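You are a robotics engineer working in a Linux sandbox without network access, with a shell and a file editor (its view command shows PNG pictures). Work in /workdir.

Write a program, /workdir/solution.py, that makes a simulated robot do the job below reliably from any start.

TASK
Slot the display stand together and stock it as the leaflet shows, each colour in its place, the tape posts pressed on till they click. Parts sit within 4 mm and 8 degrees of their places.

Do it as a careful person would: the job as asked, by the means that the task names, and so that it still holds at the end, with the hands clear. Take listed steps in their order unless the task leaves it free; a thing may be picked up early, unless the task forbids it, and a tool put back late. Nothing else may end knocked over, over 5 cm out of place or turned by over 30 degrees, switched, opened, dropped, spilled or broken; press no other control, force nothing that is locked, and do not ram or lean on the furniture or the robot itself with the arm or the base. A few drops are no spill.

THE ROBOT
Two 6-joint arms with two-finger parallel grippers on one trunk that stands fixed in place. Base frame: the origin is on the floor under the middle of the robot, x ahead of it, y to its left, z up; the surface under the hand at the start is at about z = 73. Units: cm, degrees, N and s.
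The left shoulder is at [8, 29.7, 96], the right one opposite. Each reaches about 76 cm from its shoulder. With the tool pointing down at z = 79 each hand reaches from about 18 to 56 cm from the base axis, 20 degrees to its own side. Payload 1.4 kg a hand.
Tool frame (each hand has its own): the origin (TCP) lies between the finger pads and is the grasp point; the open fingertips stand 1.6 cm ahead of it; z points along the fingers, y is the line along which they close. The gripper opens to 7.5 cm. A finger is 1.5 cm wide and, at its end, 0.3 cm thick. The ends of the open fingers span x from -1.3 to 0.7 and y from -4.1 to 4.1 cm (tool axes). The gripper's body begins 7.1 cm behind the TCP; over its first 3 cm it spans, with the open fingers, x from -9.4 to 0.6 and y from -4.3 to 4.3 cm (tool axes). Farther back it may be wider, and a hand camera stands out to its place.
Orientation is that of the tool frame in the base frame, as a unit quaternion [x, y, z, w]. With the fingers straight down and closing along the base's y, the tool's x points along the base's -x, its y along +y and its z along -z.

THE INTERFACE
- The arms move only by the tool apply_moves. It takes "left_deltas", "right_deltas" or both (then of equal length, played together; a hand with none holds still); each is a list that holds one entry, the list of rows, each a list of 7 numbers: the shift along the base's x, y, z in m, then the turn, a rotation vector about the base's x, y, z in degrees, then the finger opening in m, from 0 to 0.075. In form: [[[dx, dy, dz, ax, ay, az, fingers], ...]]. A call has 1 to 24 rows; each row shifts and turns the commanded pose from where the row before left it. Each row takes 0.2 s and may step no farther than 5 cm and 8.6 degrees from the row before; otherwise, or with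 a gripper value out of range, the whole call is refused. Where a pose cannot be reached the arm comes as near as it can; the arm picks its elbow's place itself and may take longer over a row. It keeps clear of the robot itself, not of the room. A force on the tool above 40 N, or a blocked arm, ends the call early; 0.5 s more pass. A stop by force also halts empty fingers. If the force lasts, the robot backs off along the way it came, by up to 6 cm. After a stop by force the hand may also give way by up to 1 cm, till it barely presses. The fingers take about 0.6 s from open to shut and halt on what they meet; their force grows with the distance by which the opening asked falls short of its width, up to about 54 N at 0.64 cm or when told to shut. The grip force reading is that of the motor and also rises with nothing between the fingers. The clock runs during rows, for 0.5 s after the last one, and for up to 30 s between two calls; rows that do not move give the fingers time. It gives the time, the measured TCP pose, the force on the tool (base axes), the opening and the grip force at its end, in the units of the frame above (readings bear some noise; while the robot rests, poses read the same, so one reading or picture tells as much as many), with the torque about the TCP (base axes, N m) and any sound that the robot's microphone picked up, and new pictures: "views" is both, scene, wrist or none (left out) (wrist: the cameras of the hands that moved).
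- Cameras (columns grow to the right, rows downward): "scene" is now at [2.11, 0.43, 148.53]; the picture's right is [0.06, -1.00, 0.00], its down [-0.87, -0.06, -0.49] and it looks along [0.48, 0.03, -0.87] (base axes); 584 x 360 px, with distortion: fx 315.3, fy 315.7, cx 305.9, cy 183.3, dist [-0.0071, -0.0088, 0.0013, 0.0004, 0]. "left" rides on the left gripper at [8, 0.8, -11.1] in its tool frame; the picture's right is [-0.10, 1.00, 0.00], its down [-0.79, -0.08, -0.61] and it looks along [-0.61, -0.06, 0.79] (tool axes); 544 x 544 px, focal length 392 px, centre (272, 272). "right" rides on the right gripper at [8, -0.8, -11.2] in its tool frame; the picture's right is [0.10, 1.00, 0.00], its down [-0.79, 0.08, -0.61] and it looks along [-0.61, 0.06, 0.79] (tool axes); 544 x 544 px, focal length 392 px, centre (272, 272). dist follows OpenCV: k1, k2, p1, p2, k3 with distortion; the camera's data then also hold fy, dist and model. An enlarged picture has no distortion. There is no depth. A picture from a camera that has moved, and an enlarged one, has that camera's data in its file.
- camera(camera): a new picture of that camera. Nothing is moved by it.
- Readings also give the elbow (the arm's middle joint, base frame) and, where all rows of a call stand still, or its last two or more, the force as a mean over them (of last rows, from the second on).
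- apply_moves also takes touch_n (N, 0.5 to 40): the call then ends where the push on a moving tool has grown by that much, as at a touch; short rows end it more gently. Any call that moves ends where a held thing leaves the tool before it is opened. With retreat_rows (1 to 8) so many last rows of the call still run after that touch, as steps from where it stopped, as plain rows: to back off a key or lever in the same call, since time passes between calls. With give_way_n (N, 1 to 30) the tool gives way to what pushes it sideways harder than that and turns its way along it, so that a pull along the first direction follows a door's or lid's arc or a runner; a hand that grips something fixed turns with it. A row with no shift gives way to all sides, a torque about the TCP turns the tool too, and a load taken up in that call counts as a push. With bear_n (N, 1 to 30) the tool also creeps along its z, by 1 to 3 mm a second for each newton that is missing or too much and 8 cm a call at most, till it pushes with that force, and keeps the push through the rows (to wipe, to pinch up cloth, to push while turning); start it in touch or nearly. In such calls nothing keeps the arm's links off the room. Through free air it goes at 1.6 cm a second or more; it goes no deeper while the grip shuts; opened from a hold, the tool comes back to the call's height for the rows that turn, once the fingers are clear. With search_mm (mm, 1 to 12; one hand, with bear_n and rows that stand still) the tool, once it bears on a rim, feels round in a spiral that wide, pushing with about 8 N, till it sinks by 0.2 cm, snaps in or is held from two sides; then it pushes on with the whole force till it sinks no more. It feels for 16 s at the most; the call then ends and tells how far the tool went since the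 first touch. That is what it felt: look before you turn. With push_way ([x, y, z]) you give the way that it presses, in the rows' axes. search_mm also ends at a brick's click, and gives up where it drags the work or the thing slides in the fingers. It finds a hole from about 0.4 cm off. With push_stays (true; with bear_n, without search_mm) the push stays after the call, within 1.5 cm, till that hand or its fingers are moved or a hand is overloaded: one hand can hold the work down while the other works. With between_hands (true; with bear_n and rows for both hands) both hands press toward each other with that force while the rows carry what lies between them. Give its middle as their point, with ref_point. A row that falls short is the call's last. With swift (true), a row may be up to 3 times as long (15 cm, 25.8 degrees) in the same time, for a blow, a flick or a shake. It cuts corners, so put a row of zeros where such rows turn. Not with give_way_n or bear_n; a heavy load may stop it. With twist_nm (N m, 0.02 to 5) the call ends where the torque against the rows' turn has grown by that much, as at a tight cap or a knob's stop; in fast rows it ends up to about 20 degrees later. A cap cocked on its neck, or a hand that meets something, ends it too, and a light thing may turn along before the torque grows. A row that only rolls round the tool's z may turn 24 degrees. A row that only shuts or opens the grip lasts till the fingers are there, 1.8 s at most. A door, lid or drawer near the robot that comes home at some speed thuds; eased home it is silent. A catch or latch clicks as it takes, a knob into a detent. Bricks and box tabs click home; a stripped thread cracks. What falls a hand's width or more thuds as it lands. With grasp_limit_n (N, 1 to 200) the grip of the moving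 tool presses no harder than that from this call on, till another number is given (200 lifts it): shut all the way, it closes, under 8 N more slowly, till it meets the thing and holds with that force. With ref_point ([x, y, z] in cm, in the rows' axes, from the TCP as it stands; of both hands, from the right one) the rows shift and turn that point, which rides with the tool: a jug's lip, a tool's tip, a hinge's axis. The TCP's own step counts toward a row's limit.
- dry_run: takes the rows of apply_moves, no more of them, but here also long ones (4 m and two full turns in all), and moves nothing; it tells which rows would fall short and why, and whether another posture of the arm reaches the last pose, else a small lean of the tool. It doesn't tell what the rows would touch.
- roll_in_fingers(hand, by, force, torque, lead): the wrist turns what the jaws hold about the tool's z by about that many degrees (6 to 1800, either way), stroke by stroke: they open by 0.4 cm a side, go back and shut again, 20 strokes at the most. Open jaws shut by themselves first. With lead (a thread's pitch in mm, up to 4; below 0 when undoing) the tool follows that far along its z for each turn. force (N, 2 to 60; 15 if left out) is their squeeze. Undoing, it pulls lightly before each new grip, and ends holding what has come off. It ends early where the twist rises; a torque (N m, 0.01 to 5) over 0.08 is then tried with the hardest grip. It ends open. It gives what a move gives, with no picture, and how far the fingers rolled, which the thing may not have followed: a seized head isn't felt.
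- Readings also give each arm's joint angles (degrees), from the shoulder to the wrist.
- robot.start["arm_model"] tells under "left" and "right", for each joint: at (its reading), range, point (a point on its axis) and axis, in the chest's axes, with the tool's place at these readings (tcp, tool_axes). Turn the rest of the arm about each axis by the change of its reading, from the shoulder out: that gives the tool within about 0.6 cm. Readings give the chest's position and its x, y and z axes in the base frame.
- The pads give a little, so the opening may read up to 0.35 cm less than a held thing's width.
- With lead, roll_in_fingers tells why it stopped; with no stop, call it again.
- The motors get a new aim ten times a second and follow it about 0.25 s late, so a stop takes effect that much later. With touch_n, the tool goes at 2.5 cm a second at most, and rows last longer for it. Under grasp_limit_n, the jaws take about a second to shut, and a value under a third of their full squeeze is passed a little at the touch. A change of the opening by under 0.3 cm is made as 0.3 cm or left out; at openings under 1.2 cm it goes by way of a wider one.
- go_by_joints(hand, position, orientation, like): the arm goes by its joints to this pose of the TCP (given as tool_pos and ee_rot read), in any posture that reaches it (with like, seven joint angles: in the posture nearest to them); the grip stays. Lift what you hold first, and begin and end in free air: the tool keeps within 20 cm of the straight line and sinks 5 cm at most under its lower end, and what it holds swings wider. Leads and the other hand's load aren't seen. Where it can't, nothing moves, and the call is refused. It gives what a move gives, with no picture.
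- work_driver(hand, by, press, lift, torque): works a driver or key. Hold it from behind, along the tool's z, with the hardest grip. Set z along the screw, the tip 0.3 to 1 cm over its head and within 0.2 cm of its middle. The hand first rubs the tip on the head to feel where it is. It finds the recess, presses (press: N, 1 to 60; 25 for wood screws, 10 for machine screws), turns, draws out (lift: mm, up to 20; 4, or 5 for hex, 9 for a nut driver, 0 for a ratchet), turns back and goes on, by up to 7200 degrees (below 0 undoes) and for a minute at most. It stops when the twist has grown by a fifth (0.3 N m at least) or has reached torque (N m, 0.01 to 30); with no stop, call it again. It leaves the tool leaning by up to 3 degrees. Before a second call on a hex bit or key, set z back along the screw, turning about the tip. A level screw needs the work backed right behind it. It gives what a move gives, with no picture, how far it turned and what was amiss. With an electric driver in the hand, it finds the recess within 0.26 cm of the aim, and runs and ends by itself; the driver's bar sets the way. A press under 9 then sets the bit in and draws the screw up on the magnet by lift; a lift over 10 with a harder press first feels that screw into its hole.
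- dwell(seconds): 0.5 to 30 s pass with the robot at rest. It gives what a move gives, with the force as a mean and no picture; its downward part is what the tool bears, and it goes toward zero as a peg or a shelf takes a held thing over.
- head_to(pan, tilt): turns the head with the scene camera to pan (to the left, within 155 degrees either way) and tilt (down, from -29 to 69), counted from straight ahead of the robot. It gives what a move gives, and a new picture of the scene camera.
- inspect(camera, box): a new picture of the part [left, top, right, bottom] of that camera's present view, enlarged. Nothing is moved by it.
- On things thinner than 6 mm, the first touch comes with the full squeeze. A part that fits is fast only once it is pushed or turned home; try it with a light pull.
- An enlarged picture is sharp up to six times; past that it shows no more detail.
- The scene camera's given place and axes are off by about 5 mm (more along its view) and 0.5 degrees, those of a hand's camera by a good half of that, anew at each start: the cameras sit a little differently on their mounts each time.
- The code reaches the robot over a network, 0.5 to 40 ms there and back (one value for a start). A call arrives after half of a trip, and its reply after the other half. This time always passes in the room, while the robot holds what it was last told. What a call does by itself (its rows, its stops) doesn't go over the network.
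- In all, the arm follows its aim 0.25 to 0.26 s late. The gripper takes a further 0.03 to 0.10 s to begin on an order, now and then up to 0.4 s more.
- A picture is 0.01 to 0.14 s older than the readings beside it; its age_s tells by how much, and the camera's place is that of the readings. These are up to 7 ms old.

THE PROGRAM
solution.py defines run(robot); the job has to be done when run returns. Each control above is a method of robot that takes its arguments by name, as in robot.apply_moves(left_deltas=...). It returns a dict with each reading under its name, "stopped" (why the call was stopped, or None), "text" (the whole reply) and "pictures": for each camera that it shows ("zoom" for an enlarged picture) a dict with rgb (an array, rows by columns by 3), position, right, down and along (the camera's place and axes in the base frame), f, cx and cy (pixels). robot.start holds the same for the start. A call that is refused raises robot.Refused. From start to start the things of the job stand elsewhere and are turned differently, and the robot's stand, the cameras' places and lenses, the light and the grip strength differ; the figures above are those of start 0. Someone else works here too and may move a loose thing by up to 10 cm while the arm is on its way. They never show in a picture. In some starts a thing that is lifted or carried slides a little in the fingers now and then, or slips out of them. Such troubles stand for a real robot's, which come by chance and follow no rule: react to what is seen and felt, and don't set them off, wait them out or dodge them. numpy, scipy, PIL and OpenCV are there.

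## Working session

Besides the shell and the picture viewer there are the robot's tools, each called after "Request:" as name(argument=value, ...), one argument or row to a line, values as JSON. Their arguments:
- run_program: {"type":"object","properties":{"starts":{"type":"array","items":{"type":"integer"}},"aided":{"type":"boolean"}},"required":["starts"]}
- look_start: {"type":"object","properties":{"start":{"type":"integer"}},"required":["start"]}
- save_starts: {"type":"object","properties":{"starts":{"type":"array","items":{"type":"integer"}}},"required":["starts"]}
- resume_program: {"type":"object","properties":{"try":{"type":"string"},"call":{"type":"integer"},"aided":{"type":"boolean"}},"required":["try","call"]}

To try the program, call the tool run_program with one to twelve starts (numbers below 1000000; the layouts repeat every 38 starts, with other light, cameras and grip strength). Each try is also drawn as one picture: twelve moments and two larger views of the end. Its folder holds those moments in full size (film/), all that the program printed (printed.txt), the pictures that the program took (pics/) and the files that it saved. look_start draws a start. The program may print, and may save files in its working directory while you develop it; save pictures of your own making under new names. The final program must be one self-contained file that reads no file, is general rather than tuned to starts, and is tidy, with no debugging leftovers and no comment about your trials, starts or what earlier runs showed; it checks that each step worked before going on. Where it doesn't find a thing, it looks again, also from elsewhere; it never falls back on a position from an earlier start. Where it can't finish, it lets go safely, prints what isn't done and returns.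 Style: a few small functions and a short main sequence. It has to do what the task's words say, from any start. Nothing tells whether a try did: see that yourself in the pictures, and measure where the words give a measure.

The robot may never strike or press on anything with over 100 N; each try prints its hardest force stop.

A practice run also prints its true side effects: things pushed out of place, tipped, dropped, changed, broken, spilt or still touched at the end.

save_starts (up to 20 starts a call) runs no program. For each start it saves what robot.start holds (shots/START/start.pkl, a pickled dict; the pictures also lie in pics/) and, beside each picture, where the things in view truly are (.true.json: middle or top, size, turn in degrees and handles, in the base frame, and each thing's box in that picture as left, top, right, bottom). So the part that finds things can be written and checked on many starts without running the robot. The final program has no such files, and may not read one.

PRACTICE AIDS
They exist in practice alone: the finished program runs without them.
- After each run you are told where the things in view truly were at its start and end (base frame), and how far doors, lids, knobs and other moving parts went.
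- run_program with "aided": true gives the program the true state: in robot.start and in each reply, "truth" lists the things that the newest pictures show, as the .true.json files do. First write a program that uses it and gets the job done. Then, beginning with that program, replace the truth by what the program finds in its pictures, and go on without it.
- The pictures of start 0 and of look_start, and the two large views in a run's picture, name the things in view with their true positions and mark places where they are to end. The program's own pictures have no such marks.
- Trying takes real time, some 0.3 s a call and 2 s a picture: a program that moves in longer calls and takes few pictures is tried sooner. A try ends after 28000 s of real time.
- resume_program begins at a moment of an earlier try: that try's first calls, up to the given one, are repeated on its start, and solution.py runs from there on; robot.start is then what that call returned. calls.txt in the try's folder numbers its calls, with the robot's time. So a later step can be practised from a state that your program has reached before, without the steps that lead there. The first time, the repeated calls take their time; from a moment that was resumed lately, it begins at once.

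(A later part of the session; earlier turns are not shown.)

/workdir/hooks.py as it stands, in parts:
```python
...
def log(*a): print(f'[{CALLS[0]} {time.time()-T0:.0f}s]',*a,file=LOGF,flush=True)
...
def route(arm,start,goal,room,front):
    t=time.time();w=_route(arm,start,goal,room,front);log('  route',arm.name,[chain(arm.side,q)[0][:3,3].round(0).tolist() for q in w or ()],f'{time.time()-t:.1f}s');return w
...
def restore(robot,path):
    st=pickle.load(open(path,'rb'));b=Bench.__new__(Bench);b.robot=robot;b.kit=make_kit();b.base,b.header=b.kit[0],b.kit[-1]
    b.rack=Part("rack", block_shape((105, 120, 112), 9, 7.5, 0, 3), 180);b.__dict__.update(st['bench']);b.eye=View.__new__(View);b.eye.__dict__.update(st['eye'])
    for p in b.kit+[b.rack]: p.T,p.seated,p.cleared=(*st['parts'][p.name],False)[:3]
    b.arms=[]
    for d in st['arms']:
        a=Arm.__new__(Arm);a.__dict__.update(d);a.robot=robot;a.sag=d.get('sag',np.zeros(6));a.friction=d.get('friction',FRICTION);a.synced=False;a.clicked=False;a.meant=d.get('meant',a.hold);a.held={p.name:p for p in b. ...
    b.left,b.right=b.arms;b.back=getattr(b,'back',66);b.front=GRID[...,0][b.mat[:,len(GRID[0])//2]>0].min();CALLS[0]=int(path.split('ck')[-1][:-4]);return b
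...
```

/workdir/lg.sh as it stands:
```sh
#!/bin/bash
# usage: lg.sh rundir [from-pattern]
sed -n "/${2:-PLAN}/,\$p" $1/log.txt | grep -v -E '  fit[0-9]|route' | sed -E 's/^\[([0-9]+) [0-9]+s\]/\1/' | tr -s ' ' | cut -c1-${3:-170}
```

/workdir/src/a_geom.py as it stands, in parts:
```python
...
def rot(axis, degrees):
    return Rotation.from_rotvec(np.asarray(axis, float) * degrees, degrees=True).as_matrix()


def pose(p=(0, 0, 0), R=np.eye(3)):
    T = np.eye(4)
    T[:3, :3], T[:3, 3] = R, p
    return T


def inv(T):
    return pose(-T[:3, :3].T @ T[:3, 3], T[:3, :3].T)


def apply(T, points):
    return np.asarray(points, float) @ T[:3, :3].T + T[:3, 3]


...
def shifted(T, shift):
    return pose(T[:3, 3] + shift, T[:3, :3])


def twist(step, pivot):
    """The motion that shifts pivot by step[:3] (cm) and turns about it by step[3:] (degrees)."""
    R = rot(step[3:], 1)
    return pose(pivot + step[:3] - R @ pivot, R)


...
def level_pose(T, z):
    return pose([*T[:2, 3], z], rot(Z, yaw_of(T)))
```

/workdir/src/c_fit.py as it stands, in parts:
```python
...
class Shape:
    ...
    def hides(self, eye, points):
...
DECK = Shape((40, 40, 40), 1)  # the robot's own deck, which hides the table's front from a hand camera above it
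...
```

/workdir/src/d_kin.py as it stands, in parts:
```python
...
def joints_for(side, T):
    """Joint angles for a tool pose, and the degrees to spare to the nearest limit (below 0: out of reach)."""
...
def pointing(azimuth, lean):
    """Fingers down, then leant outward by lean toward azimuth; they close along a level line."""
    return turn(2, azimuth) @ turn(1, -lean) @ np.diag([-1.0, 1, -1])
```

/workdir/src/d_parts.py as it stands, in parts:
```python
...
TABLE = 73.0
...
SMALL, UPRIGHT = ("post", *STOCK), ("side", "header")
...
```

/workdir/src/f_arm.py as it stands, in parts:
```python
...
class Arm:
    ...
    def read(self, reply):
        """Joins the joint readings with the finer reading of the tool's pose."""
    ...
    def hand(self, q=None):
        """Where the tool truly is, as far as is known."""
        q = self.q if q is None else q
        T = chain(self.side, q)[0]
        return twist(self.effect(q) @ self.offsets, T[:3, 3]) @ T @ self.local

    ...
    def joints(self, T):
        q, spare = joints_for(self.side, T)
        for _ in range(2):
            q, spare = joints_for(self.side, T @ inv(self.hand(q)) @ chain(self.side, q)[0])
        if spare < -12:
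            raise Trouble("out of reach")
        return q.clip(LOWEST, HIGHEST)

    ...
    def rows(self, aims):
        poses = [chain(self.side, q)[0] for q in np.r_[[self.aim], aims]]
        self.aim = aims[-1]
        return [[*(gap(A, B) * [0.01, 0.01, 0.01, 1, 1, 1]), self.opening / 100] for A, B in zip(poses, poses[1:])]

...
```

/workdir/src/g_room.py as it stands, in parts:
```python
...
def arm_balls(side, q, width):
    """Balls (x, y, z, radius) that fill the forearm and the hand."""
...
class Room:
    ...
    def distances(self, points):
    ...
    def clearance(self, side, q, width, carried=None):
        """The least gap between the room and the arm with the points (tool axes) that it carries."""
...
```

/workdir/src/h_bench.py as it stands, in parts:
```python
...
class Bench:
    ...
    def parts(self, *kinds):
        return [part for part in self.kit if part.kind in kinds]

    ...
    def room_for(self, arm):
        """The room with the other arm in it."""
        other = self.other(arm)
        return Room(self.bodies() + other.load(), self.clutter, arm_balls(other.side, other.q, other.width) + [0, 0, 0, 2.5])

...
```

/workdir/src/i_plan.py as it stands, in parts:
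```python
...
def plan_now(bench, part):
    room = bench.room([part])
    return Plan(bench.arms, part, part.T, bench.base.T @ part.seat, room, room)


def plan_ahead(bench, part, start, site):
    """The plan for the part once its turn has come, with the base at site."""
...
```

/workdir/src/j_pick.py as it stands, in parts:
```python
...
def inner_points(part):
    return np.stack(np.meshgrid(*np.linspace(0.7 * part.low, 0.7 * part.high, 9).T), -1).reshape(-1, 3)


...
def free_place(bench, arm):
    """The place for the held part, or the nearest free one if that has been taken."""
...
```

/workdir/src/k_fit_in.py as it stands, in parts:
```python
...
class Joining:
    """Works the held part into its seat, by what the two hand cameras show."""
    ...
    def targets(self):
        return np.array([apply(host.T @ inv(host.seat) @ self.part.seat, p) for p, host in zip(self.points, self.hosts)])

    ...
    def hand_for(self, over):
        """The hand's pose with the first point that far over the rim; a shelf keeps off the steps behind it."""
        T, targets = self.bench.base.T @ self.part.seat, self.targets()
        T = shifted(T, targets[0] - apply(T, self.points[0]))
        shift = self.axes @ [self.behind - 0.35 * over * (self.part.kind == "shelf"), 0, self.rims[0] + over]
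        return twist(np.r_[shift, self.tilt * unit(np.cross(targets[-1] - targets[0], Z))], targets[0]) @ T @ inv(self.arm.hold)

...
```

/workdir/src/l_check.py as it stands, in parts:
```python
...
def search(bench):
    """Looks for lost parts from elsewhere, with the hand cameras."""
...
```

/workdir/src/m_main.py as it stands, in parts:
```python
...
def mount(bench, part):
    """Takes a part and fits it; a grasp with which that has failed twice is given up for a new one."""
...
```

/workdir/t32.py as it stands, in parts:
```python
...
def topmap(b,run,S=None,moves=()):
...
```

View /workdir/o.png

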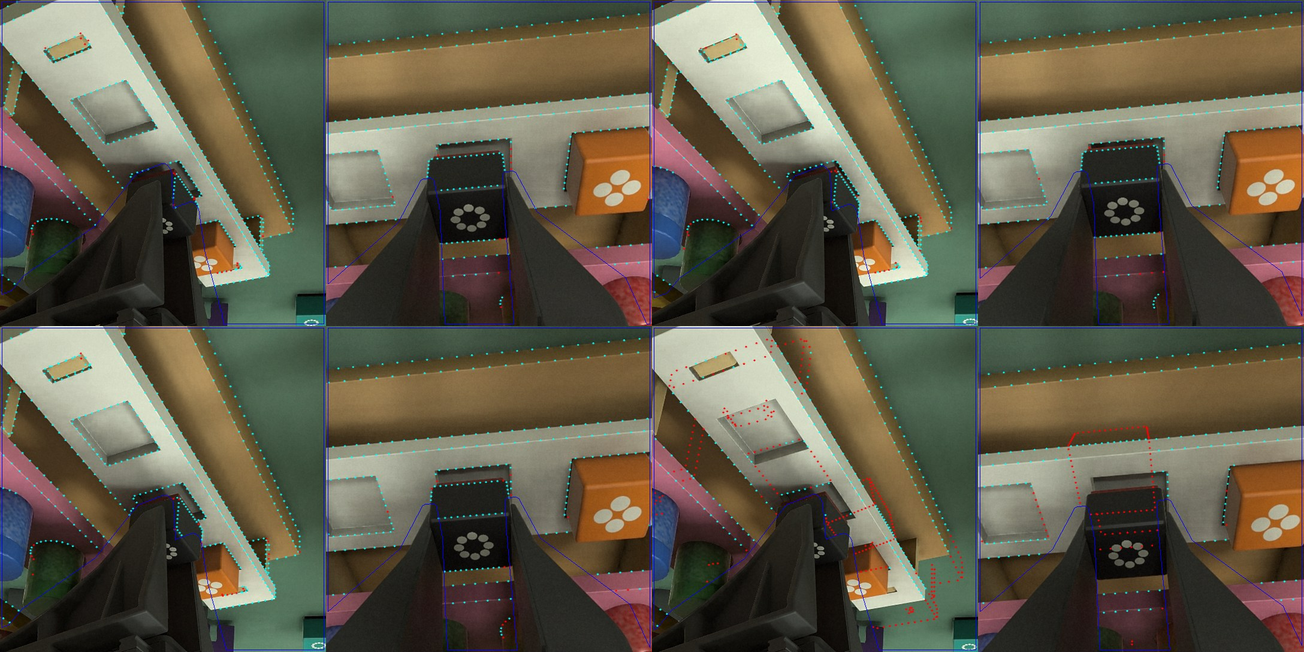

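```bash
cd /workdir && cat > t51.py <<'E'
exec(open('/workdir/t32.py').read().split("def topmap")[0])
b=restore(None,'/workdir/runs/059_start217/ck870.pkl');part=b.kit[17];print(part.name,part.T[:3,3])
plan=plan_now(b,part);T=b.base.T@part.seat@plan.turn_goal@plan.grasp;print(plan.worth,T.round(2))
room=b.room([part])
for dz in (0,1):
    balls=arm_balls(1,joints_for(1,shifted(T,dz*Z))[0],3);d=room.distances(balls[:,:3])-balls[:,3]
    for i in d.argsort()[:4]: print(dz,i,d[i].round(2),balls[i].round(1),apply(inv(shifted(T,dz*Z)),balls[i,:3]).round(1))
print(b.base.T[:3,3],[ (p.name,p.T[:3,3].round(1)) for p in b.parts('post')])
print('-----')
b=restore(None,'/workdir/runs/059_start231/ck300.pkl');arm,w=b.right,b.left
J=Joining(b,arm);arm.q=arm.joints(J.hand_for(2));target=J.targets().mean(0)+Z
room=b.room_for(w);out=[]
for az,sl,d in itertools.product(range(-90,91,10),(42,52,62,70),(23,27,31,36,42,48,56)):
    R=pointing(az,sl-17);eye=target-d*pointing(az,sl)[:,2];T=pose(eye-R@w.mount[:3,3],R)
    q,spare=joints_for(w.side,T)
    if spare<=6 or DECK.hides(eye,target[None]-[2,0,2])[0] or room.clearance(w.side,q,7.5)<=3.5: continue
    out.append((abs(az+15)/25+abs(sl-52)/20+d/8,az,sl,d,q,T))
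out.sort(key=lambda o:o[0]);print(len(out),w.q)
for o in out[:14]:
    t=time.time();way=route(w,joints_for(1,w.hand())[0],o[4],room,b.front);print(np.round(o[:4],1),o[4].round(),o[5][:3,3].round(),None if way is None else len(way),round(time.time()-t,1))
E
python3 t51.py 2>&1 | grep -v "^\["'[0-9]* [0-9]*s'; grep -A22 "route right \[\[25.0" runs/059_start231/log.txt | head -5; tail -5 runs/059_start231/log.txt; tail -3 runs/059_start231/calls.txt | cut -c1-200
```

```text
black stamp [28.5  27.28 73.  ]
0.10799790673313867 [[-0.97 -0.16  0.17 36.12]
 [-0.16  0.99  0.03  8.44]
 [-0.17  0.   -0.98 80.46]
 [ 0.    0.    0.    1.  ]]
0 28 -0.07 [40.  11.9 86.3  1.3] [-5.4  2.8 -5. ]
0 13 -0.07 [41.   6.4 86.3  1.3] [-5.4 -2.8 -5. ]
0 22 0.31 [38.4 10.7 82.2  0.4] [-2.9  1.9 -1.3]
0 7 0.32 [39.   7.  82.2  0.4] [-2.9 -1.9 -1.3]
1 25 0.44 [39.  11.2 84.9  0.8] [-3.8  2.3 -2.8]
1 10 0.46 [39.7  6.7 84.9  0.8] [-3.8 -2.3 -2.8]
1 28 0.92 [40.  11.9 87.3  1.3] [-5.4  2.8 -5. ]
1 13 0.92 [41.   6.4 87.3  1.3] [-5.4 -2.8 -5. ]
[42.48  9.5  73.  ] [('left post', array([46.1, 15.8, 85.5])), ('middle post', array([47. , 10.3, 85.5])), ('right post', array([47.9,  4.8, 85.5]))]
-----
7 [-70.12  -2.   105.3   65.9   90.09   0.58]
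[  5.4 -10.   52.   42. ] [ 94. -24. 121.  79. 125.  82.] [ 11.  12. 100.] None 0.2
[  6.7 -70.   52.   36. ] [  3. -29. 132.  61.  58. -62.] [25. 23. 96.] 2 0.1
[  7.1 -80.   52.   36. ] [ -0. -18. 125.  66.  56. -78.] [27. 24. 96.] 1 0.1
[  7.5 -90.   52.   36. ] [ -1.  -7. 117.  71.  55. -92.] [30. 25. 96.] 1 0.1
[  7.6 -80.   62.   36. ] [-16. -12. 131.  68.  45. -99.] [27. 27. 93.] 1 0.1
[  8. -70.  42.  42.] [ 10. -23. 112.  79.  68. -58.] [ 24.  24. 103.] 1 0.0
[  8. -90.  62.  36.] [ -15.    0.  120.   74.   47. -110.] [30. 28. 93.] 1 0.1
[293 358s]   route right [[25.0, -2.0, 92.0], [36.0, -27.0, 94.0], [15.0, -54.0, 98.0]] 2.4s
[300 365s]   fit54 refit_stand 0.5s m=0.85 m0=1.00 n=2161 [-0.    0.    0.    0.    0.    0.01] [ 0.02 -0.02  0.01 -0.13  0.05  0.06] [0.02 0.01 0.01 0.01 0.02 0.02]
[300 367s] look 11s stock 0.00
[300 367s] > mount white shelf
[300 367s] > fit_in right
[370 487s] ! mount Trouble no free way
[370 487s] > back_off
[370 495s]   route right [[28.0, 6.0, 95.0], [39.0, -8.0, 99.0], [38.0, -33.0, 96.0], [15.0, -54.0, 98.0]] 7.5s
[378 506s]   fit64 refit_stand 0.6s m=0.85 m0=1.00 n=2160 [-0.  0.  0.  0.  0.  0.] [ 0.02 -0.02  0.01 -0.13  0.05  0.07] [0.02 0.01 0.01 0.02 0.01 0.02]
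[378 510s] look 22s stock 0.00
376 673.0 s inspect
377 673.1 s inspect
378 673.1 s inspect
```

```bash
cd /workdir && cat > t52.py <<'E'
exec(open('/workdir/t32.py').read().split("if __name__")[0])
b=restore(None,'/workdir/runs/059_start217/ck870.pkl');part=b.kit[17]
plan=plan_now(b,part)
for name,dz,dx,dy,rot_ in (('a',1.0,-0.26,-0.32,2.0),('b',1.17,-0.03,-0.34,1.5)):
  T=shifted(b.base.T@part.seat,[dx,dy,dz]);T=twist(np.r_[0,0,0,0,rot_,0],T[:3,3])@T@plan.turn_goal@plan.grasp
  for jar in b.parts('jar')[1:3]:
    a=np.radians(np.arange(0,360,5));P=apply(inv(T)@jar.T,np.c_[1.36*np.cos(a),1.36*np.sin(a),np.full(len(a),jar.high[2])])
    P=P[abs(P[:,1])>1.45];k=(P[:,0]-0.87*P[:,2]).argmax();print(name,jar.name,P[k].round(2), 'edge x at this z',np.interp(P[k][2],[-7,-4.4,-1.2,1.62],[-9.4,-6.3,-3.3,-.95]).round(2))
b=restore(None,'/workdir/runs/059_start231/ck378.pkl');arm=b.right;part=arm.held
print(part.T.round(2));room=b.room();filled=np.r_[inner_points(part),part.shape.rows[:,0]];print(room.distances(apply(level_pose(part.T,TABLE),filled)).min())
try: print(free_place(b,arm))
except Trouble as e: print(e)
Image.fromarray(topmap(b,'059_start231')).save('/workdir/o.png')
E
python3 t52.py 2>&1 | tail -20; cat src/d_parts.py
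```

```text
a gold jar [-5.17  2.5  -2.93] edge x at this z -4.92
a green jar [-5.19 -1.8  -2.95] edge x at this z -4.94
b gold jar [-4.97  2.55 -2.75] edge x at this z -4.75
b green jar [-5.   -1.75 -2.77] edge x at this z -4.77
[[  0.9   -0.44   0.    47.31]
 [  0.44   0.9    0.   -18.1 ]
 [  0.     0.     1.    73.  ]
 [  0.     0.     0.     1.  ]]
-0.4749999999999943
no free spot for the white shelf
# ---------------------------------------------------------------- the kit (cm; each part's origin is the middle of its underside)

TABLE = 73.0
MAT = np.array([90, 120, 95.0])  # all colours are given for a light in which the table's mat shows like this
WOOD = (188, 152, 92)
STOCK = ("roll", "jar", "stamp")
SMALL, UPRIGHT = ("post", *STOCK), ("side", "header")
TABS, STEPS = (-5.97, -0.67, 4.63), (3.91, 7.41, 10.91)


def base_shape():
    shape = Shape(WOOD, 0.7)
    shape.block(10, 12, 0, 1.8)
    for y in (-9.5, 9.5):
        shape.rim(square(0, y, 7.04, 0.34, 1.8), Z, hole=True)
    return shape


def side_shape():
    shape = Shape(WOOD, 0.6)
    outline = [(-8.5, 1.26), (-6.95, 1.26), (-6.95, 0.15), (-6.8, 0), (6.8, 0), (6.95, 0.15), (6.95, 1.26), (9.62, 1.26),
               (9.62, 19.9), (8.84, 19.9), (8.84, 17.9), (8.16, 17.9), (8.16, 19.9), (7.37, 19.9), (7.37, STEPS[2])]
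    shape.boxes = [[(-6.95, -0.3, 0), (6.95, 0.3, 1.3)], [(7.37, -0.3, 1.3), (9.62, 0.3, 19.9)]]
    for x, z, front, below in zip(TABS[::-1], STEPS[::-1], (2.05, -3.25, -8.5), STEPS[1::-1] + (None,)):
        outline += [(x + 1, z), (x + 1, z + 0.85), (x + 0.85, z + 1), (x - 0.85, z + 1), (x - 1, z + 0.85), (x - 1, z),
                    (front, z)] + [(front, below)] * bool(below)
        shape.boxes += [[(front, -0.3, 1.3), (7.37, 0.3, z)], [(x - 0.9, -0.3, z), (x + 0.9, 0.3, z + 1)]]
    shape.plate([(x, 0.3, z) for x, z in outline], -0.6 * Y)
    return shape


def header_shape(colour):
    shape = Shape(colour, 0.6)
    half = [(9.15, 0), (9.15, 1.8), (9.85, 1.8), (9.85, 0), (11.5, 0), (11.5, 4.8), (11.27, 5.37), (10.7, 5.6)]
    shape.plate([(x, 0.3, z) for x, z in half + [(-x, z) for x, z in half[::-1]]], -0.6 * Y)
    shape.boxes = [[(-11.5, -0.3, 1.8), (11.5, 0.3, 5.6)], [(-9.15, -0.3, 0), (9.15, 0.3, 1.8)],
                   [(9.85, -0.3, 0), (11.5, 0.3, 1.8)], [(-11.5, -0.3, 0), (-9.85, 0.3, 1.8)]]
    return shape


def shelf_shape(colour, squares=(), pockets=(), pegs=()):
    shape = Shape(colour, 0.5)
    shape.block(11.5, 2.5, 0, 1)
    for x in (-9.5, 9.5):
        shape.rim(square(x, 0, 0.34, 1.05, 1), Z, hole=True)
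    for x in squares:
        shape.rim(square(x, 0, 1.56, 1.56, 1), Z, hole=True)
    for x in pockets:
        shape.lathe(x, [(2, 1), (1.46, 1), (1.46, 0.4)])
    for x in pegs:
        shape.lathe(x, [(0, 1), (0.3, 1), (0.3, 1.93), (0, 1.93)])
    return shape


def round_shape(colour, *profiles):
    shape = Shape(colour, 0.35)
    for profile in profiles:
        shape.lathe(0, profile)
    return shape


def block_shape(colour, half_x, half_y, low, high):
    shape = Shape(colour, 0.35 if half_x < 2 else 1.0)
    shape.block(half_x, half_y, low, high)
    return shape


POST = [[(0, 0), (1.38, 0), (1.38, 2.6), (1.18, 2.8), (0, 2.8)]]
ROLL = [[(1.55, 0), (2.1, 0), (2.1, 1.5), (1.55, 1.5), (1.55, 0)]]
JAR = [[(0, 0.03), (1.385, 0.03), (1.385, 2.8)], [(0, 2.8), (1.36, 2.8), (1.36, 3.73), (0, 3.73)]]


class Part:
    """A piece of the kit: T is where it is, seat where it belongs on the base, period the turn that leaves it alike."""

    def __init__(self, name, shape, period, seat=(0, 0, 0), seat_yaw=0):
        self.name, self.kind, self.shape, self.period = name, name.split()[-1], shape, period
        self.seat, self.T = pose(seat, rot(Z, seat_yaw)), None
        self.seated = self.cleared = self.sought = False
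        self.picks = self.tries = self.presses = 0
        self.weight = {"side": 0.9, "shelf": 0.6, "header": 0.45}.get(self.kind, 0.1)
        self.low, self.high = shape.rows[:, 0].min(0), shape.rows[:, 0].max(0)
        self.width = 2.16 if name == "base" else 2 * self.high[1]  # between the fingers; the base is taken beside a slot

    def body(self):
        return self.shape, self.T

    def middle(self):
        return apply(self.T, (self.low + self.high) / 2)


def make_kit():
    """The parts in the order of the leaflet's steps."""
    thirds, quarters = (5.6, 0, -5.6), (6.6, 2.2, -2.2, -6.6)
    kit = [Part("base", base_shape(), 180)]
    kit += [Part(name + " side", side_shape(), 360, (0, y, 0.54)) for name, y in (("right", -9.5), ("left", 9.5))]
    kit += [Part("white shelf", shelf_shape((218, 226, 198), squares=thirds), 180, (TABS[0], 0, 4.45), 90),
            Part("pink shelf", shelf_shape((212, 131, 144), pockets=quarters), 180, (TABS[1], 0, 7.95), 90),
            Part("yellow shelf", shelf_shape((212, 187, 48), pegs=thirds), 180, (TABS[2], 0, 11.45), 90)]
    for name, y in zip(("left", "middle", "right"), thirds):
        kit.append(Part(name + " post", round_shape(WOOD, *POST), 0, (TABS[2], y, 12.45)))
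    for (name, colour), y in zip({"teal": (58, 143, 126), "pink": (200, 128, 138), "purple": (108, 78, 140)}.items(), thirds):
        kit.append(Part(name + " roll", round_shape(colour, *ROLL), 0, (TABS[2], y, 12.45)))
    for (name, colour), y in zip({"red": (194, 72, 60), "gold": (208, 181, 74), "green": (82, 153, 78),
                                  "blue": (62, 108, 165)}.items(), quarters):
        kit.append(Part(name + " jar", round_shape(colour, *JAR), 0, (TABS[1], y, 8.35)))
    for (name, colour), y in zip({"orange": (195, 125, 42), "black": (44, 48, 43), "teal": (52, 138, 120)}.items(), thirds):
        kit.append(Part(name + " stamp", block_shape(colour, 1.46, 1.46, 0.38, 2.33), 90, (TABS[0], y, 4.85)))
    return kit + [Part("header", header_shape((108, 70, 138)), 360, (8.5, 0, 16.64), -90)]
```

View /workdir/runs/059_start231/film/11_673s.png

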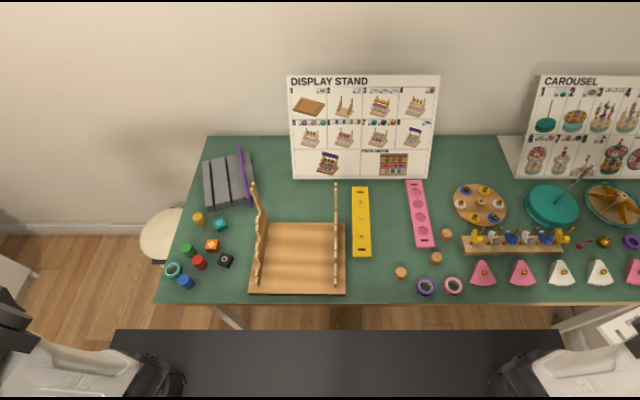

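```bash
cd /workdir && cat > t53.py <<'E'
import re,glob,ast
RIM={"side":1.26,"shelf":1.0,"header":3.8,"post":1.0,"roll":2.8,"jar":.6,"stamp":.6};n=0
for f in sorted(glob.glob('/workdir/runs/05[0-9]_start*/log.txt')):
    part=None;prev='';hits=[]
    for l in open(f):
        if '  fit' in l: continue
        m=re.search(r'> mount (.*)',l)
        if m: part=m[1]
        m=re.search(r'\[(\d+).*< gauge .*? m[\d.]+ (\[\[.*?\]\])',l)
        if m and 'bear_down' in prev and part:
            e=ast.literal_eval(m[2]);n+=1;o=min(p[2] for p in e)-RIM[part.split()[-1]]
            if o>0.15: hits.append(f'{part}@{m[1]}:{o:.2f}')
        prev=l
    if hits: print(f[14:26],hits[:5],len(hits))
print(n)
E
python3 t53.py; grep -n "watching_pose\|ease(" src/*.py hooks.py | cut -c1-170
```

```text
055_start212 ['yellow shelf@390:0.84', 'yellow shelf@418:0.63'] 2
059_start217 ['black stamp@906:0.55', 'black stamp@910:0.48', 'black stamp@914:0.46', 'black stamp@918:0.45', 'black stamp@939:0.41'] 30
1683
src/i_plan.py:19:def ease(arm, T, rise, width, room):
src/i_plan.py:37:                    ends.append(max(((ease(arm, T @ turn @ grasp, rise, part.width + spare, room), index)
src/j_pick.py:72:            if ease(arm, T @ inv(arm.hold), 3.5, part.width + 1.5, room) > 0.1:
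src/k_fit_in.py:3:def watching_pose(bench, watcher, target, facing):
src/k_fit_in.py:203:    bench.travel(watcher, watching_pose(bench, watcher, joining.targets().mean(0) + joining.rims[0] * Z, facing))
src/k_fit_in.py:238:    options = [(ease(arm, T, 2, 0, room) - lean / 250, arm, T)
src/l_check.py:85:                bench.travel(arm, watching_pose(bench, arm, np.array([x, y * arm.side, TABLE]), 0))
```

```bash
cd /workdir && bash lg.sh runs/055_start212 "mount yellow shelf" 200 | head -40; cat hooks.py | sed -n 1,200p | cut -c1-260
```

```text
353 > mount yellow shelf
353 > pick yellow shelf
358 < reach 1 [-0.06 0.14 0.17 0.03 -0.18 0.11]
361 < reach 3 [ 0.17 0.16 0.01 0.31 -0.44 0.03]
363 < pick right worth -0.14 lean 30 width 4.9
363 > fit_in right
372 < gauge 3 #63 m0.91 [[-0.61, -0.3, 2.79], [-0.54, -0.27, 2.82]] rot [ 0. -0.7 -0.2] slid [-0. 0.1 -0.1] right side[ 0. -0. -0.1] left side[-0. 0.1 -0.1]
375 < aim 2 [[-0.26, -0.03, 1.0], [-0.18, -0.01, 1.38]]
378 < gauge 3 #64 m0.91 [[-0.41, 0.14, 0.98], [-0.38, 0.14, 1.31]] rot [ 0.8 1. -0.1] slid [-0.1 0.1 -0.2] right side[ 0. 0.2 -0.1] left side[-0. 0.2 -0. ]
382 < aim 4 [[0.02, 0.07, 1.59], [0.09, 0.07, 2.05]]
386 < gauge 3 #65 m0.90 [[-0.06, -0.06, 0.87], [-0.04, -0.05, 1.2]] rot [ 0.9 0.6 -0. ] slid [-0.1 0.1 -0.1] right side[ 0. 0. -0.] left side[-0. 0.2 -0.1]
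387 < bear_down 1 F=0.0 [[0.13, -0.01, 1.87], [0.14, -0.0, 2.04]]
390 < gauge 3 #66 m0.91 [[0.2, -0.14, 1.84], [0.22, -0.13, 2.04]] rot [ 0.6 -0.3 -0.1] slid [-0. 0.1 -0.1] right side[-0. 0.1 -0. ] left side[-0. 0.2 -0. ]
392 < bear_down 2 F=1.4 [[-0.3, -0.04, 1.01], [-0.35, -0.03, 1.08]]
395 < gauge 3 #67 m0.92 [[-0.33, -0.39, 0.95], [-0.47, -0.41, 1.0]] rot [ 0.1 -0.2 0.3] slid [-0.1 0.1 -0.1] right side[ 0. -2.6 -0.3] left side[ 0. -2.5 -0.2]
396 < bear_down 1 F=0.0 [[-0.17, -0.18, 1.06], [-0.33, -0.21, 1.12]]
399 < gauge 3 #68 m0.91 [[-0.15, 0.23, 1.14], [-0.26, 0.22, 1.14]] rot [ 0.1 -0.4 0.2] slid [-0.1 0.1 -0.1] right side[0. 0.1 0. ] left side[ 0. 0.2 -0. ]
401 < bear_down 2 F=1.4 [[-0.17, -0.06, 0.98], [-0.13, -0.06, 0.98]]
404 < gauge 3 #69 m0.90 [[-0.25, 0.15, 0.98], [-0.21, 0.15, 0.99]] rot [ 0.1 -0.4 -0.3] slid [-0.1 0.1 -0.1] right side[-0. 1.1 0. ] left side[0. 1.1 0.1]
405 < bear_down 1 F=0.0 [[-0.2, 0.06, 0.98], [-0.13, 0.06, 1.0]]
408 < gauge 3 #70 m0.90 [[-0.25, 0.15, 0.99], [-0.21, 0.15, 0.98]] rot [ 0.1 -0.4 -0.3] slid [-0.1 0.1 -0.1] right side[-0. 1.1 -0. ] left side[0. 1.1 0.1]
410 < bear_down 2 F=1.4 [[-0.22, -0.43, 1.02], [-0.12, -0.43, 0.74]]
413 < gauge 3 #71 m0.91 [[-0.2, -0.14, 1.02], [-0.02, -0.1, 0.7]] rot [-0.8 -0.2 -0.6] slid [-0.1 0.1 -0.1] right side[0. 3.3 0.1] left side[0. 3.6 0.2]
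415 < bear_down 2 F=2.0 [[-0.09, 0.22, 1.78], [-0.11, 0.25, 1.55]]
418 < gauge 3 #72 m0.91 [[-0.26, -0.32, 1.93], [-0.12, -0.31, 1.63]] rot [-0.5 -0.7 0. ] slid [-0. 0.1 -0.1] right side[-0. 0.3 1.1] left side[ 0. 0.2 -0. ]
420 < bear_down 2 F=2.6 [[-0.09, 0.66, 0.94], [-0.19, 0.63, 1.44]]
423 < gauge 3 #73 m0.91 [[0.03, 0.25, 0.99], [-0.23, 0.27, 1.0]] rot [ 0. -0.7 0.8] slid [-0.1 0.1 1.9] right side[ 0. -2.2 -0.2] left side[ 0. -1.9 -0.1]
424 < bear_down 1 F=0.0 [[0.03, 0.26, 0.9], [-0.2, 0.28, 1.0]]
427 < gauge 3 #74 m0.91 [[0.03, 0.26, 0.97], [-0.22, 0.27, 1.01]] rot [ 0.2 -1. 0.8] slid [-0.1 0.1 2. ] right side[ 0. -2.2 -0.2] left side[ 0. -2. -0.1]
429 < bear_down 2 F=1.4 [[0.02, 0.12, 0.92], [-0.09, 0.14, 1.01]]
432 < gauge 3 #75 m0.89 [[0.05, 0.24, 0.99], [-0.02, 0.26, 1.01]] rot [ 0.2 -1.1 0.1] slid [-0.1 0.1 2.1] right side[-0. -1.3 -0.1] left side[ 0. -1.2 -0.1]
434 < bear_down 2 F=2.0 [[-0.04, -0.06, 0.94], [-0.04, -0.03, 0.98]]
437 < gauge 3 #76 m0.91 [[0.0, 0.19, 1.0], [0.03, 0.23, 1.0]] rot [ 0.2 -0.8 -0.1] slid [-0.1 0.1 2.3] right side[-0. 0.5 -0. ] left side[0. 0.7 0.1]
439 < bear_down 2 F=2.6 [[-0.02, -0.13, 0.96], [0.05, -0.1, 0.98]]
442 < gauge 3 #77 m0.90 [[-0.04, 0.15, 0.99], [0.07, 0.18, 0.96]] rot [ 0.1 -0.3 -0.4] slid [-0.1 0.1 2.3] right side[-0. 2.3 0.1] left side[0.1 2.6 0.1]
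444 < aim 1 [[0.03, 0.07, 1.88], [0.02, 0.1, 2.19]]
447 < gauge 3 #78 m0.91 [[-0.04, -0.18, 1.87], [-0.11, -0.16, 2.21]] rot [ 1. -0.1 0.3] slid [-0.1 0.1 2.3] right side[-0. -0.1 -0.2] left side[ 0. 0.1 -0.2]
450 < aim 3 [[-0.12, -0.01, 1.11], [-0.05, 0.02, 1.5]]
454 < gauge 3 #79 m0.89 [[0.02, 0.01, 0.57], [-0.02, 0.0, 0.88]] rot [ 0.9 0.8 -0. ] slid [-0.1 0.1 2.4] right side[0. 0.1 0. ] left side[0. 0. 0.1]
455 < bear_down 1 F=0.0 [[-0.01, -0.05, 0.03], [-0.03, -0.05, 0.28]]
# development hooks: log + overlay pictures (never part of the final program)
exec(compile(open('/workdir/dev.py').read(),'dev','exec'))
import os,traceback
os.makedirs('fit',exist_ok=True)
TEXT=open('text.txt','w');LOGF=open('log.txt','w');NFIT=[0];T0=time.time();CALLS=[0];SAVE=[True];LAST={}
def log(*a): print(f'[{CALLS[0]} {time.time()-T0:.0f}s]',*a,file=LOGF,flush=True)
class Spy:
    def __init__(s,r): s.r=r;s.start=r.start;s.Refused=r.Refused
    def __getattr__(s,n):
        def f(**k):
            CALLS[0]+=1;r=getattr(s.r,n)(**k);LAST['r']=r
            print(CALLS[0],n,{a:(np.array(b).round(4).tolist() if 'deltas' in a else b) for a,b in k.items()},'\n',r['text'],file=TEXT,flush=True)
            if r.get('truth'): LAST['truth']=r['truth']
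            if r.get('stopped'): log('STOP',n,r['stopped'])
            for l in r['text'].split('\n'):
                if any(w in l for w in('sound','heard','click','thud')): log('SOUND',l)
            return r
        return f
_Fit=Fit
class Fit(_Fit):
    def __init__(s,views,bodies,plays,others=()):
        t=time.time();_Fit.__init__(s,views,bodies,plays,others);who=sys._getframe(1).f_code.co_name
        if who in('locate','lay_on'): who=sys._getframe(2).f_code.co_name
        if who in('find','refit_loose'): return
        NFIT[0]+=1;LAST['fit']=NFIT[0],s
        log(f'  fit{NFIT[0]} {who} {time.time()-t:.1f}s m={s.match():.2f} m0={s.match(0):.2f} n={len(s.hits)}',*[p.doubt@p.state for p in plays])
        if SAVE[0] and views:
            ims=[draw(v,[(a,moved(T,p)) for a,T,p in bodies],others) for v,_,_ in views]
            if who=='gauge': ims=[np.pad(i,((0,544-len(i)),(0,0),(0,0))) for i in ims]
            elif len(ims)>2: ims=sorted(ims,key=lambda i:-(i==(0,255,255)).all(2).sum())[:2]
            Image.fromarray(np.hstack(ims)).save(f'fit/{NFIT[0]:03d}.jpg',quality=88)
        if who=='gauge' and os.path.exists('/workdir/KEEP'):
            j=sys._getframe(2).f_locals['self']
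            pickle.dump(([{k:(x.clip(0,255).astype(np.uint8) if k=='rgb' else x) for k,x in v.__dict__.items() if k!='smooth'} for v,_,_ in views],j.part.name,moved(*bodies[0][1:]),{p.name:p.T for p in j.bench.placed()}),open(f'fit/{NFIT[0]:03d}.pkl','wb'))
def safe(f,*a,**k):
    try: return f(*a,**k)
    except Exception as e: return f'hook error {e!r}'
def traced(owner,name,show=lambda *a,**k:''):
    f=getattr(owner,name) if not isinstance(owner,dict) else owner[name]
    def g(*a,**k):
        log('>',name,*[getattr(x,'name','') for x in a if hasattr(x,'name')])
        try: r=f(*a,**k)
        except Trouble as e: log('!',name,'Trouble',e);raise
        t=safe(show,r,*a,**k)
        if t!='': log('<',name,t)
        return r
    if isinstance(owner,dict): owner[name]=g
    else: setattr(owner,name,g)
traced(Arm,'find_fingertips',lambda r,a:(r,a.mount[:3,3]))
_route=route
def route(arm,start,goal,room,front):
    t=time.time();w=_route(arm,start,goal,room,front);log('  route',arm.name,[chain(arm.side,q)[0][:3,3].round(0).tolist() for q in w or ()],f'{time.time()-t:.1f}s');return w
def showg(r,j):
    P=j.arm.hand()@j.arm.hold;return f"#{LAST['fit'][0]} m{LAST['fit'][1].match():.2f} {r.round(2).tolist()} rot {gap(j.bench.base.T@j.part.seat,P)[3:].round(1)} slid {gap(np.eye(4),j.arm.hold@inv(j.arm.meant))[[0,2,4]].round(1)} "+' '.join(f"{h.name}{gap(j.be
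def quiet(owner,name,show):
    f=getattr(owner,name)
    def g(*a,**k):
        n=CALLS[0];r=f(*a,**k);log('<',name,CALLS[0]-n,safe(show,r,*a,**k));return r
    setattr(owner,name,g)
quiet(Joining,'gauge',showg)
quiet(Joining,'aim',lambda r,j,*a:(j.places()-j.targets()).round(2).tolist())
quiet(Joining,'bear_down',lambda r,j,e,f:f'F={f:.1f} '+str((j.places()-j.targets()).round(2).tolist()))
quiet(Arm,'reach',lambda r,a,T,*w:gap(a.hand(),T).round(2))
for n in('search','press_home','fit_in','set_aside','draw_base','pinch_base','back_off','mount','square_up'): traced(globals(),n)
traced(globals(),'pick',lambda r,b,p,pl,*a:f'{pl.arm.name} worth {pl.worth:.2f} lean {np.degrees(np.arccos(-pl.grasp[2,2])):.0f} width {pl.arm.width}')
traced(globals(),'choose_track',lambda r,b:f'{r[0][:2,3]}->{r[-1][:2,3]} {yaw_of(r[-1]):.0f}')
_look_round=look_round
def look_round(b):
    old={p:p.T for p in b.kit};was=[p for p in b.kit if p.seated];t=time.time()
    try: _look_round(b)
    except Trouble as e: log('! look_round',e);raise
    safe(lambda:None);checkpoint(b);log('look',f'{time.time()-t:.0f}s',safe(changes,b,old,was))
def changes(b,old,was):
    ch=[f'{p.name} '+('found '+str(p.T[:3,3]) if old[p] is None else str(gap(old[p],p.T)[[0,1,5]].round(1))) for p in b.kit if p.T is not None and not b.holder(p) and (p is b.base or not p.seated) and (old[p] is None or np.linalg.norm(gap(old[p],p.T)[:2])>.25)
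    ch+=[f'OFF {p.name} {g.round(1)}' for p in b.parts('side','shelf') if p.seated for g in [gap(b.base.T@p.seat,p.T)] if abs(g*[1,.3,1,.04,.2,.2]).max()>.2];ch+=[f'LOST {p.name}' for p in b.kit if p.T is None]+[f'UNSEATED {p.name}' for p in was if not p.seate
def checkpoint(b):
    st=dict(parts={p.name:(p.T,p.seated,p.cleared) for p in b.kit+[b.rack]},arms=[{k:(v.name if k=='held' and v else v) for k,v in a.__dict__.items() if k!='robot'} for a in b.arms],
            bench={k:v for k,v in b.__dict__.items() if k not in('robot','kit','base','header','rack','left','right','arms','eye')},eye=b.eye.__dict__)
    pickle.dump(st,open(f'ck{CALLS[0]}.pkl','wb'))
def restore(robot,path):
    st=pickle.load(open(path,'rb'));b=Bench.__new__(Bench);b.robot=robot;b.kit=make_kit();b.base,b.header=b.kit[0],b.kit[-1]
    b.rack=Part("rack", block_shape((105, 120, 112), 9, 7.5, 0, 3), 180);b.__dict__.update(st['bench']);b.eye=View.__new__(View);b.eye.__dict__.update(st['eye'])
    for p in b.kit+[b.rack]: p.T,p.seated,p.cleared=(*st['parts'][p.name],False)[:3]
    b.arms=[]
    for d in st['arms']:
        a=Arm.__new__(Arm);a.__dict__.update(d);a.robot=robot;a.sag=d.get('sag',np.zeros(6));a.friction=d.get('friction',FRICTION);a.synced=False;a.clicked=False;a.meant=d.get('meant',a.hold);a.held={p.name:p for p in b.kit}.get(a.held);b.arms.append(a)
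    b.left,b.right=b.arms;b.back=getattr(b,'back',66);b.front=GRID[...,0][b.mat[:,len(GRID[0])//2]>0].min();CALLS[0]=int(path.split('ck')[-1][:-4]);return b
_go=Arm.go
def go_(a,T,step=0.8,learn=True):
    _go(a,T,step,learn)
    if step==0.1: log('< aim nudge',gap(T,a.hand()).round(2),'w',a.width)
Arm.go=go_

quiet(type('G',(),{'__getattr__':lambda s,n:globals()[n],'__setattr__':lambda s,n,v:globals().__setitem__(n,v)})(),'confirm',lambda r,b,w,p:f"{p.name} #{LAST['fit'][0]} m{LAST['fit'][1].match():.2f} {(LAST['fit'][1].plays[0].doubt@LAST['fit'][1].plays[0].state

_shows_mat=shows_mat
def shows_mat(*a):
    r=_shows_mat(*a)
    if not r: log('! shows_mat False',a[1].held.name)
    return r
```

```bash
cd /workdir && grep -h "< choose_track" runs/05[4-9]_start*/log.txt | sed 's/.*->//' | tr -s ' ' | sort | uniq -c | sort -k2 | awk '{printf "%s; ", $0}' | tr -s ' '; echo; cat > t54.py <<'E'
exec(open('/workdir/t32.py').read().split("if __name__")[0])
f=sorted(glob.glob('/workdir/runs/059_start231/ck*.pkl'),key=lambda f:int(f.split('ck')[-1][:-4]))[0]
b=restore(None,f)
for y,yaw in ((10,0),(8,5),(10,10),(4,0)):
  print(y,yaw)
  for x in np.arange(36,50,1.5):
    S=pose((x,y,TABLE),rot(Z,yaw));print(x,[round(plan_ahead(b,p,p.T,S).worth,2) for p in (b.header,b.kit[5],b.kit[1],b.kit[2],b.kit[3])],round(plan_ahead(b,b.base,b.base.T,S).worth,2),b.room([b.base]+b.parts(*SMALL)).distances(apply(S,b.base.shape.rows[:,0]*[1,1,0]+.5*Z)).min().round(1))
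E
python3 t54.py 2>&1 | sed 's/np.float64//g' | tail -50
```

```text
 1 [ 37.5 -12. ] 0; 1 [36. 10.] 0; 1 [36. 6.] 0; 1 [37.5 4. ] 0; 1 [40.5 -6. ] -0; 1 [40.5 -6. ] 0; 1 [40.5 0. ] 0; 1 [40.5 10. ] -0; 1 [40.5 2. ] 0; 1 [40.5 4. ] 10; 1 [42. -4.] 0; 1 [42. 10.] -0; 2 [42. 10.] 10; 1 [43.5 -6. ] 5; 3 [43.5 4. ] 5; 2 [45. -6.] 5; 1 [45. -8.] 5; 1 [45. 10.] 5; 1 [45. 4.] 5; 3 [46.5 -2. ] 5; 4 [46.5 -4. ] 5; 1 [46.5 -6. ] 5; 1 [46.5 0. ] 5; 1 [46.5 2. ] 5; 1 [48. 4.] 0; 1 [48.09 3.49] 0; 
10 0
36.0 [(0.88), (1.02), (1.03), (0.72), (1.13)] 0.36 2.5
37.5 [(0.77), (1.02), (1.03), (0.83), (1.12)] 0.86 2.5
39.0 [(0.56), (1.02), (1.03), (0.91), (1.11)] 1.04 2.5
40.5 [(0.42), (1.02), (1.03), (0.92), (1.1)] 1.06 2.5
42.0 [(0.16), (1.02), (1.03), (1.03), (1.09)] 1.07 2.3
43.5 [(0.08), (0.84), (1.03), (1.03), (1.08)] 1.08 2.0
45.0 [(0.08), (0.39), (1.03), (1.04), (1.07)] 1.08 0.9
46.5 [(-0.4), (0.1), (1.03), (1.04), (1.05)] 1.09 0.9
48.0 [(-1.08), (-0.02), (1.03), (1.04), (1.04)] 1.1 0.9
49.5 [(-1.52), (-0.04), (1.03), (1.04), (1.02)] 1.1 0.9
8 5
36.0 [(0.97), (0.49), (1.03), (0.76), (1.13)] 0.69 0.6
37.5 [(0.96), (0.3), (1.03), (0.86), (1.13)] 0.99 0.4
39.0 [(0.95), (0.15), (1.03), (0.92), (1.13)] 1.0 0.3
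40.5 [(0.94), (0.1), (1.03), (0.96), (1.12)] 1.06 0.2
42.0 [(0.93), (-0.25), (1.03), (1.03), (1.11)] 1.07 0.0
43.5 [(0.87), (-0.25), (1.03), (1.03), (1.1)] 1.07 -0.1
45.0 [(0.73), (-0.25), (1.03), (1.04), (1.08)] 1.08 -0.2
46.5 [(0.37), (-0.25), (1.03), (1.04), (1.07)] 1.09 -0.3
48.0 [(0.19), (-0.25), (1.03), (1.04), (1.06)] 1.1 -0.3
49.5 [(-0.1), (-1.03), (1.02), (1.04), (1.04)] 1.1 -0.2
10 10
36.0 [(0.98), (1.02), (1.03), (0.63), (1.13)] 0.87 2.4
37.5 [(0.87), (1.02), (1.03), (0.77), (1.12)] 1.04 2.1
39.0 [(0.41), (1.02), (1.03), (0.87), (1.12)] 1.04 1.9
40.5 [(0.04), (1.02), (1.03), (0.92), (1.1)] 1.04 1.6
42.0 [(-0.24), (0.84), (1.03), (0.98), (1.08)] 1.06 1.4
43.5 [(-0.29), (0.55), (1.03), (1.03), (1.08)] 1.07 1.1
45.0 [(-0.56), (0.4), (1.03), (1.04), (1.06)] 1.08 0.8
46.5 [(-0.72), (0.13), (1.03), (1.04), (1.04)] 1.08 0.8
48.0 [(-0.22), (-0.17), (1.03), (1.04), (1.02)] 1.09 -0.5
49.5 [(-0.13), (-0.25), (1.02), (1.04), (1.0)] 1.1 -0.3
4 0
36.0 [(0.96), (-0.25), (1.03), (0.91), (1.14)] 0.34 -0.5
37.5 [(0.95), (-0.25), (1.03), (0.94), (1.14)] 0.99 -0.5
39.0 [(0.94), (-0.25), (1.03), (1.03), (1.14)] 1.06 -0.5
40.5 [(0.93), (-0.25), (1.03), (1.03), (1.13)] 1.07 -0.5
42.0 [(0.91), (-0.25), (1.03), (1.04), (1.13)] 1.08 -0.5
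43.5 [(0.6), (-0.25), (1.03), (1.04), (1.12)] 1.09 -0.5
45.0 [(0.24), (-0.25), (1.03), (1.04), (1.12)] 1.1 -0.5
46.5 [(0.11), (-0.32), (1.02), (1.04), (1.1)] 1.1 -0.5
48.0 [(-0.39), (-1.22), (1.01), (1.04), (1.09)] 1.1 -0.5
49.5 [(-1.3), (-1.42), (1.0), (1.04), (1.08)] 1.1 -0.5
```

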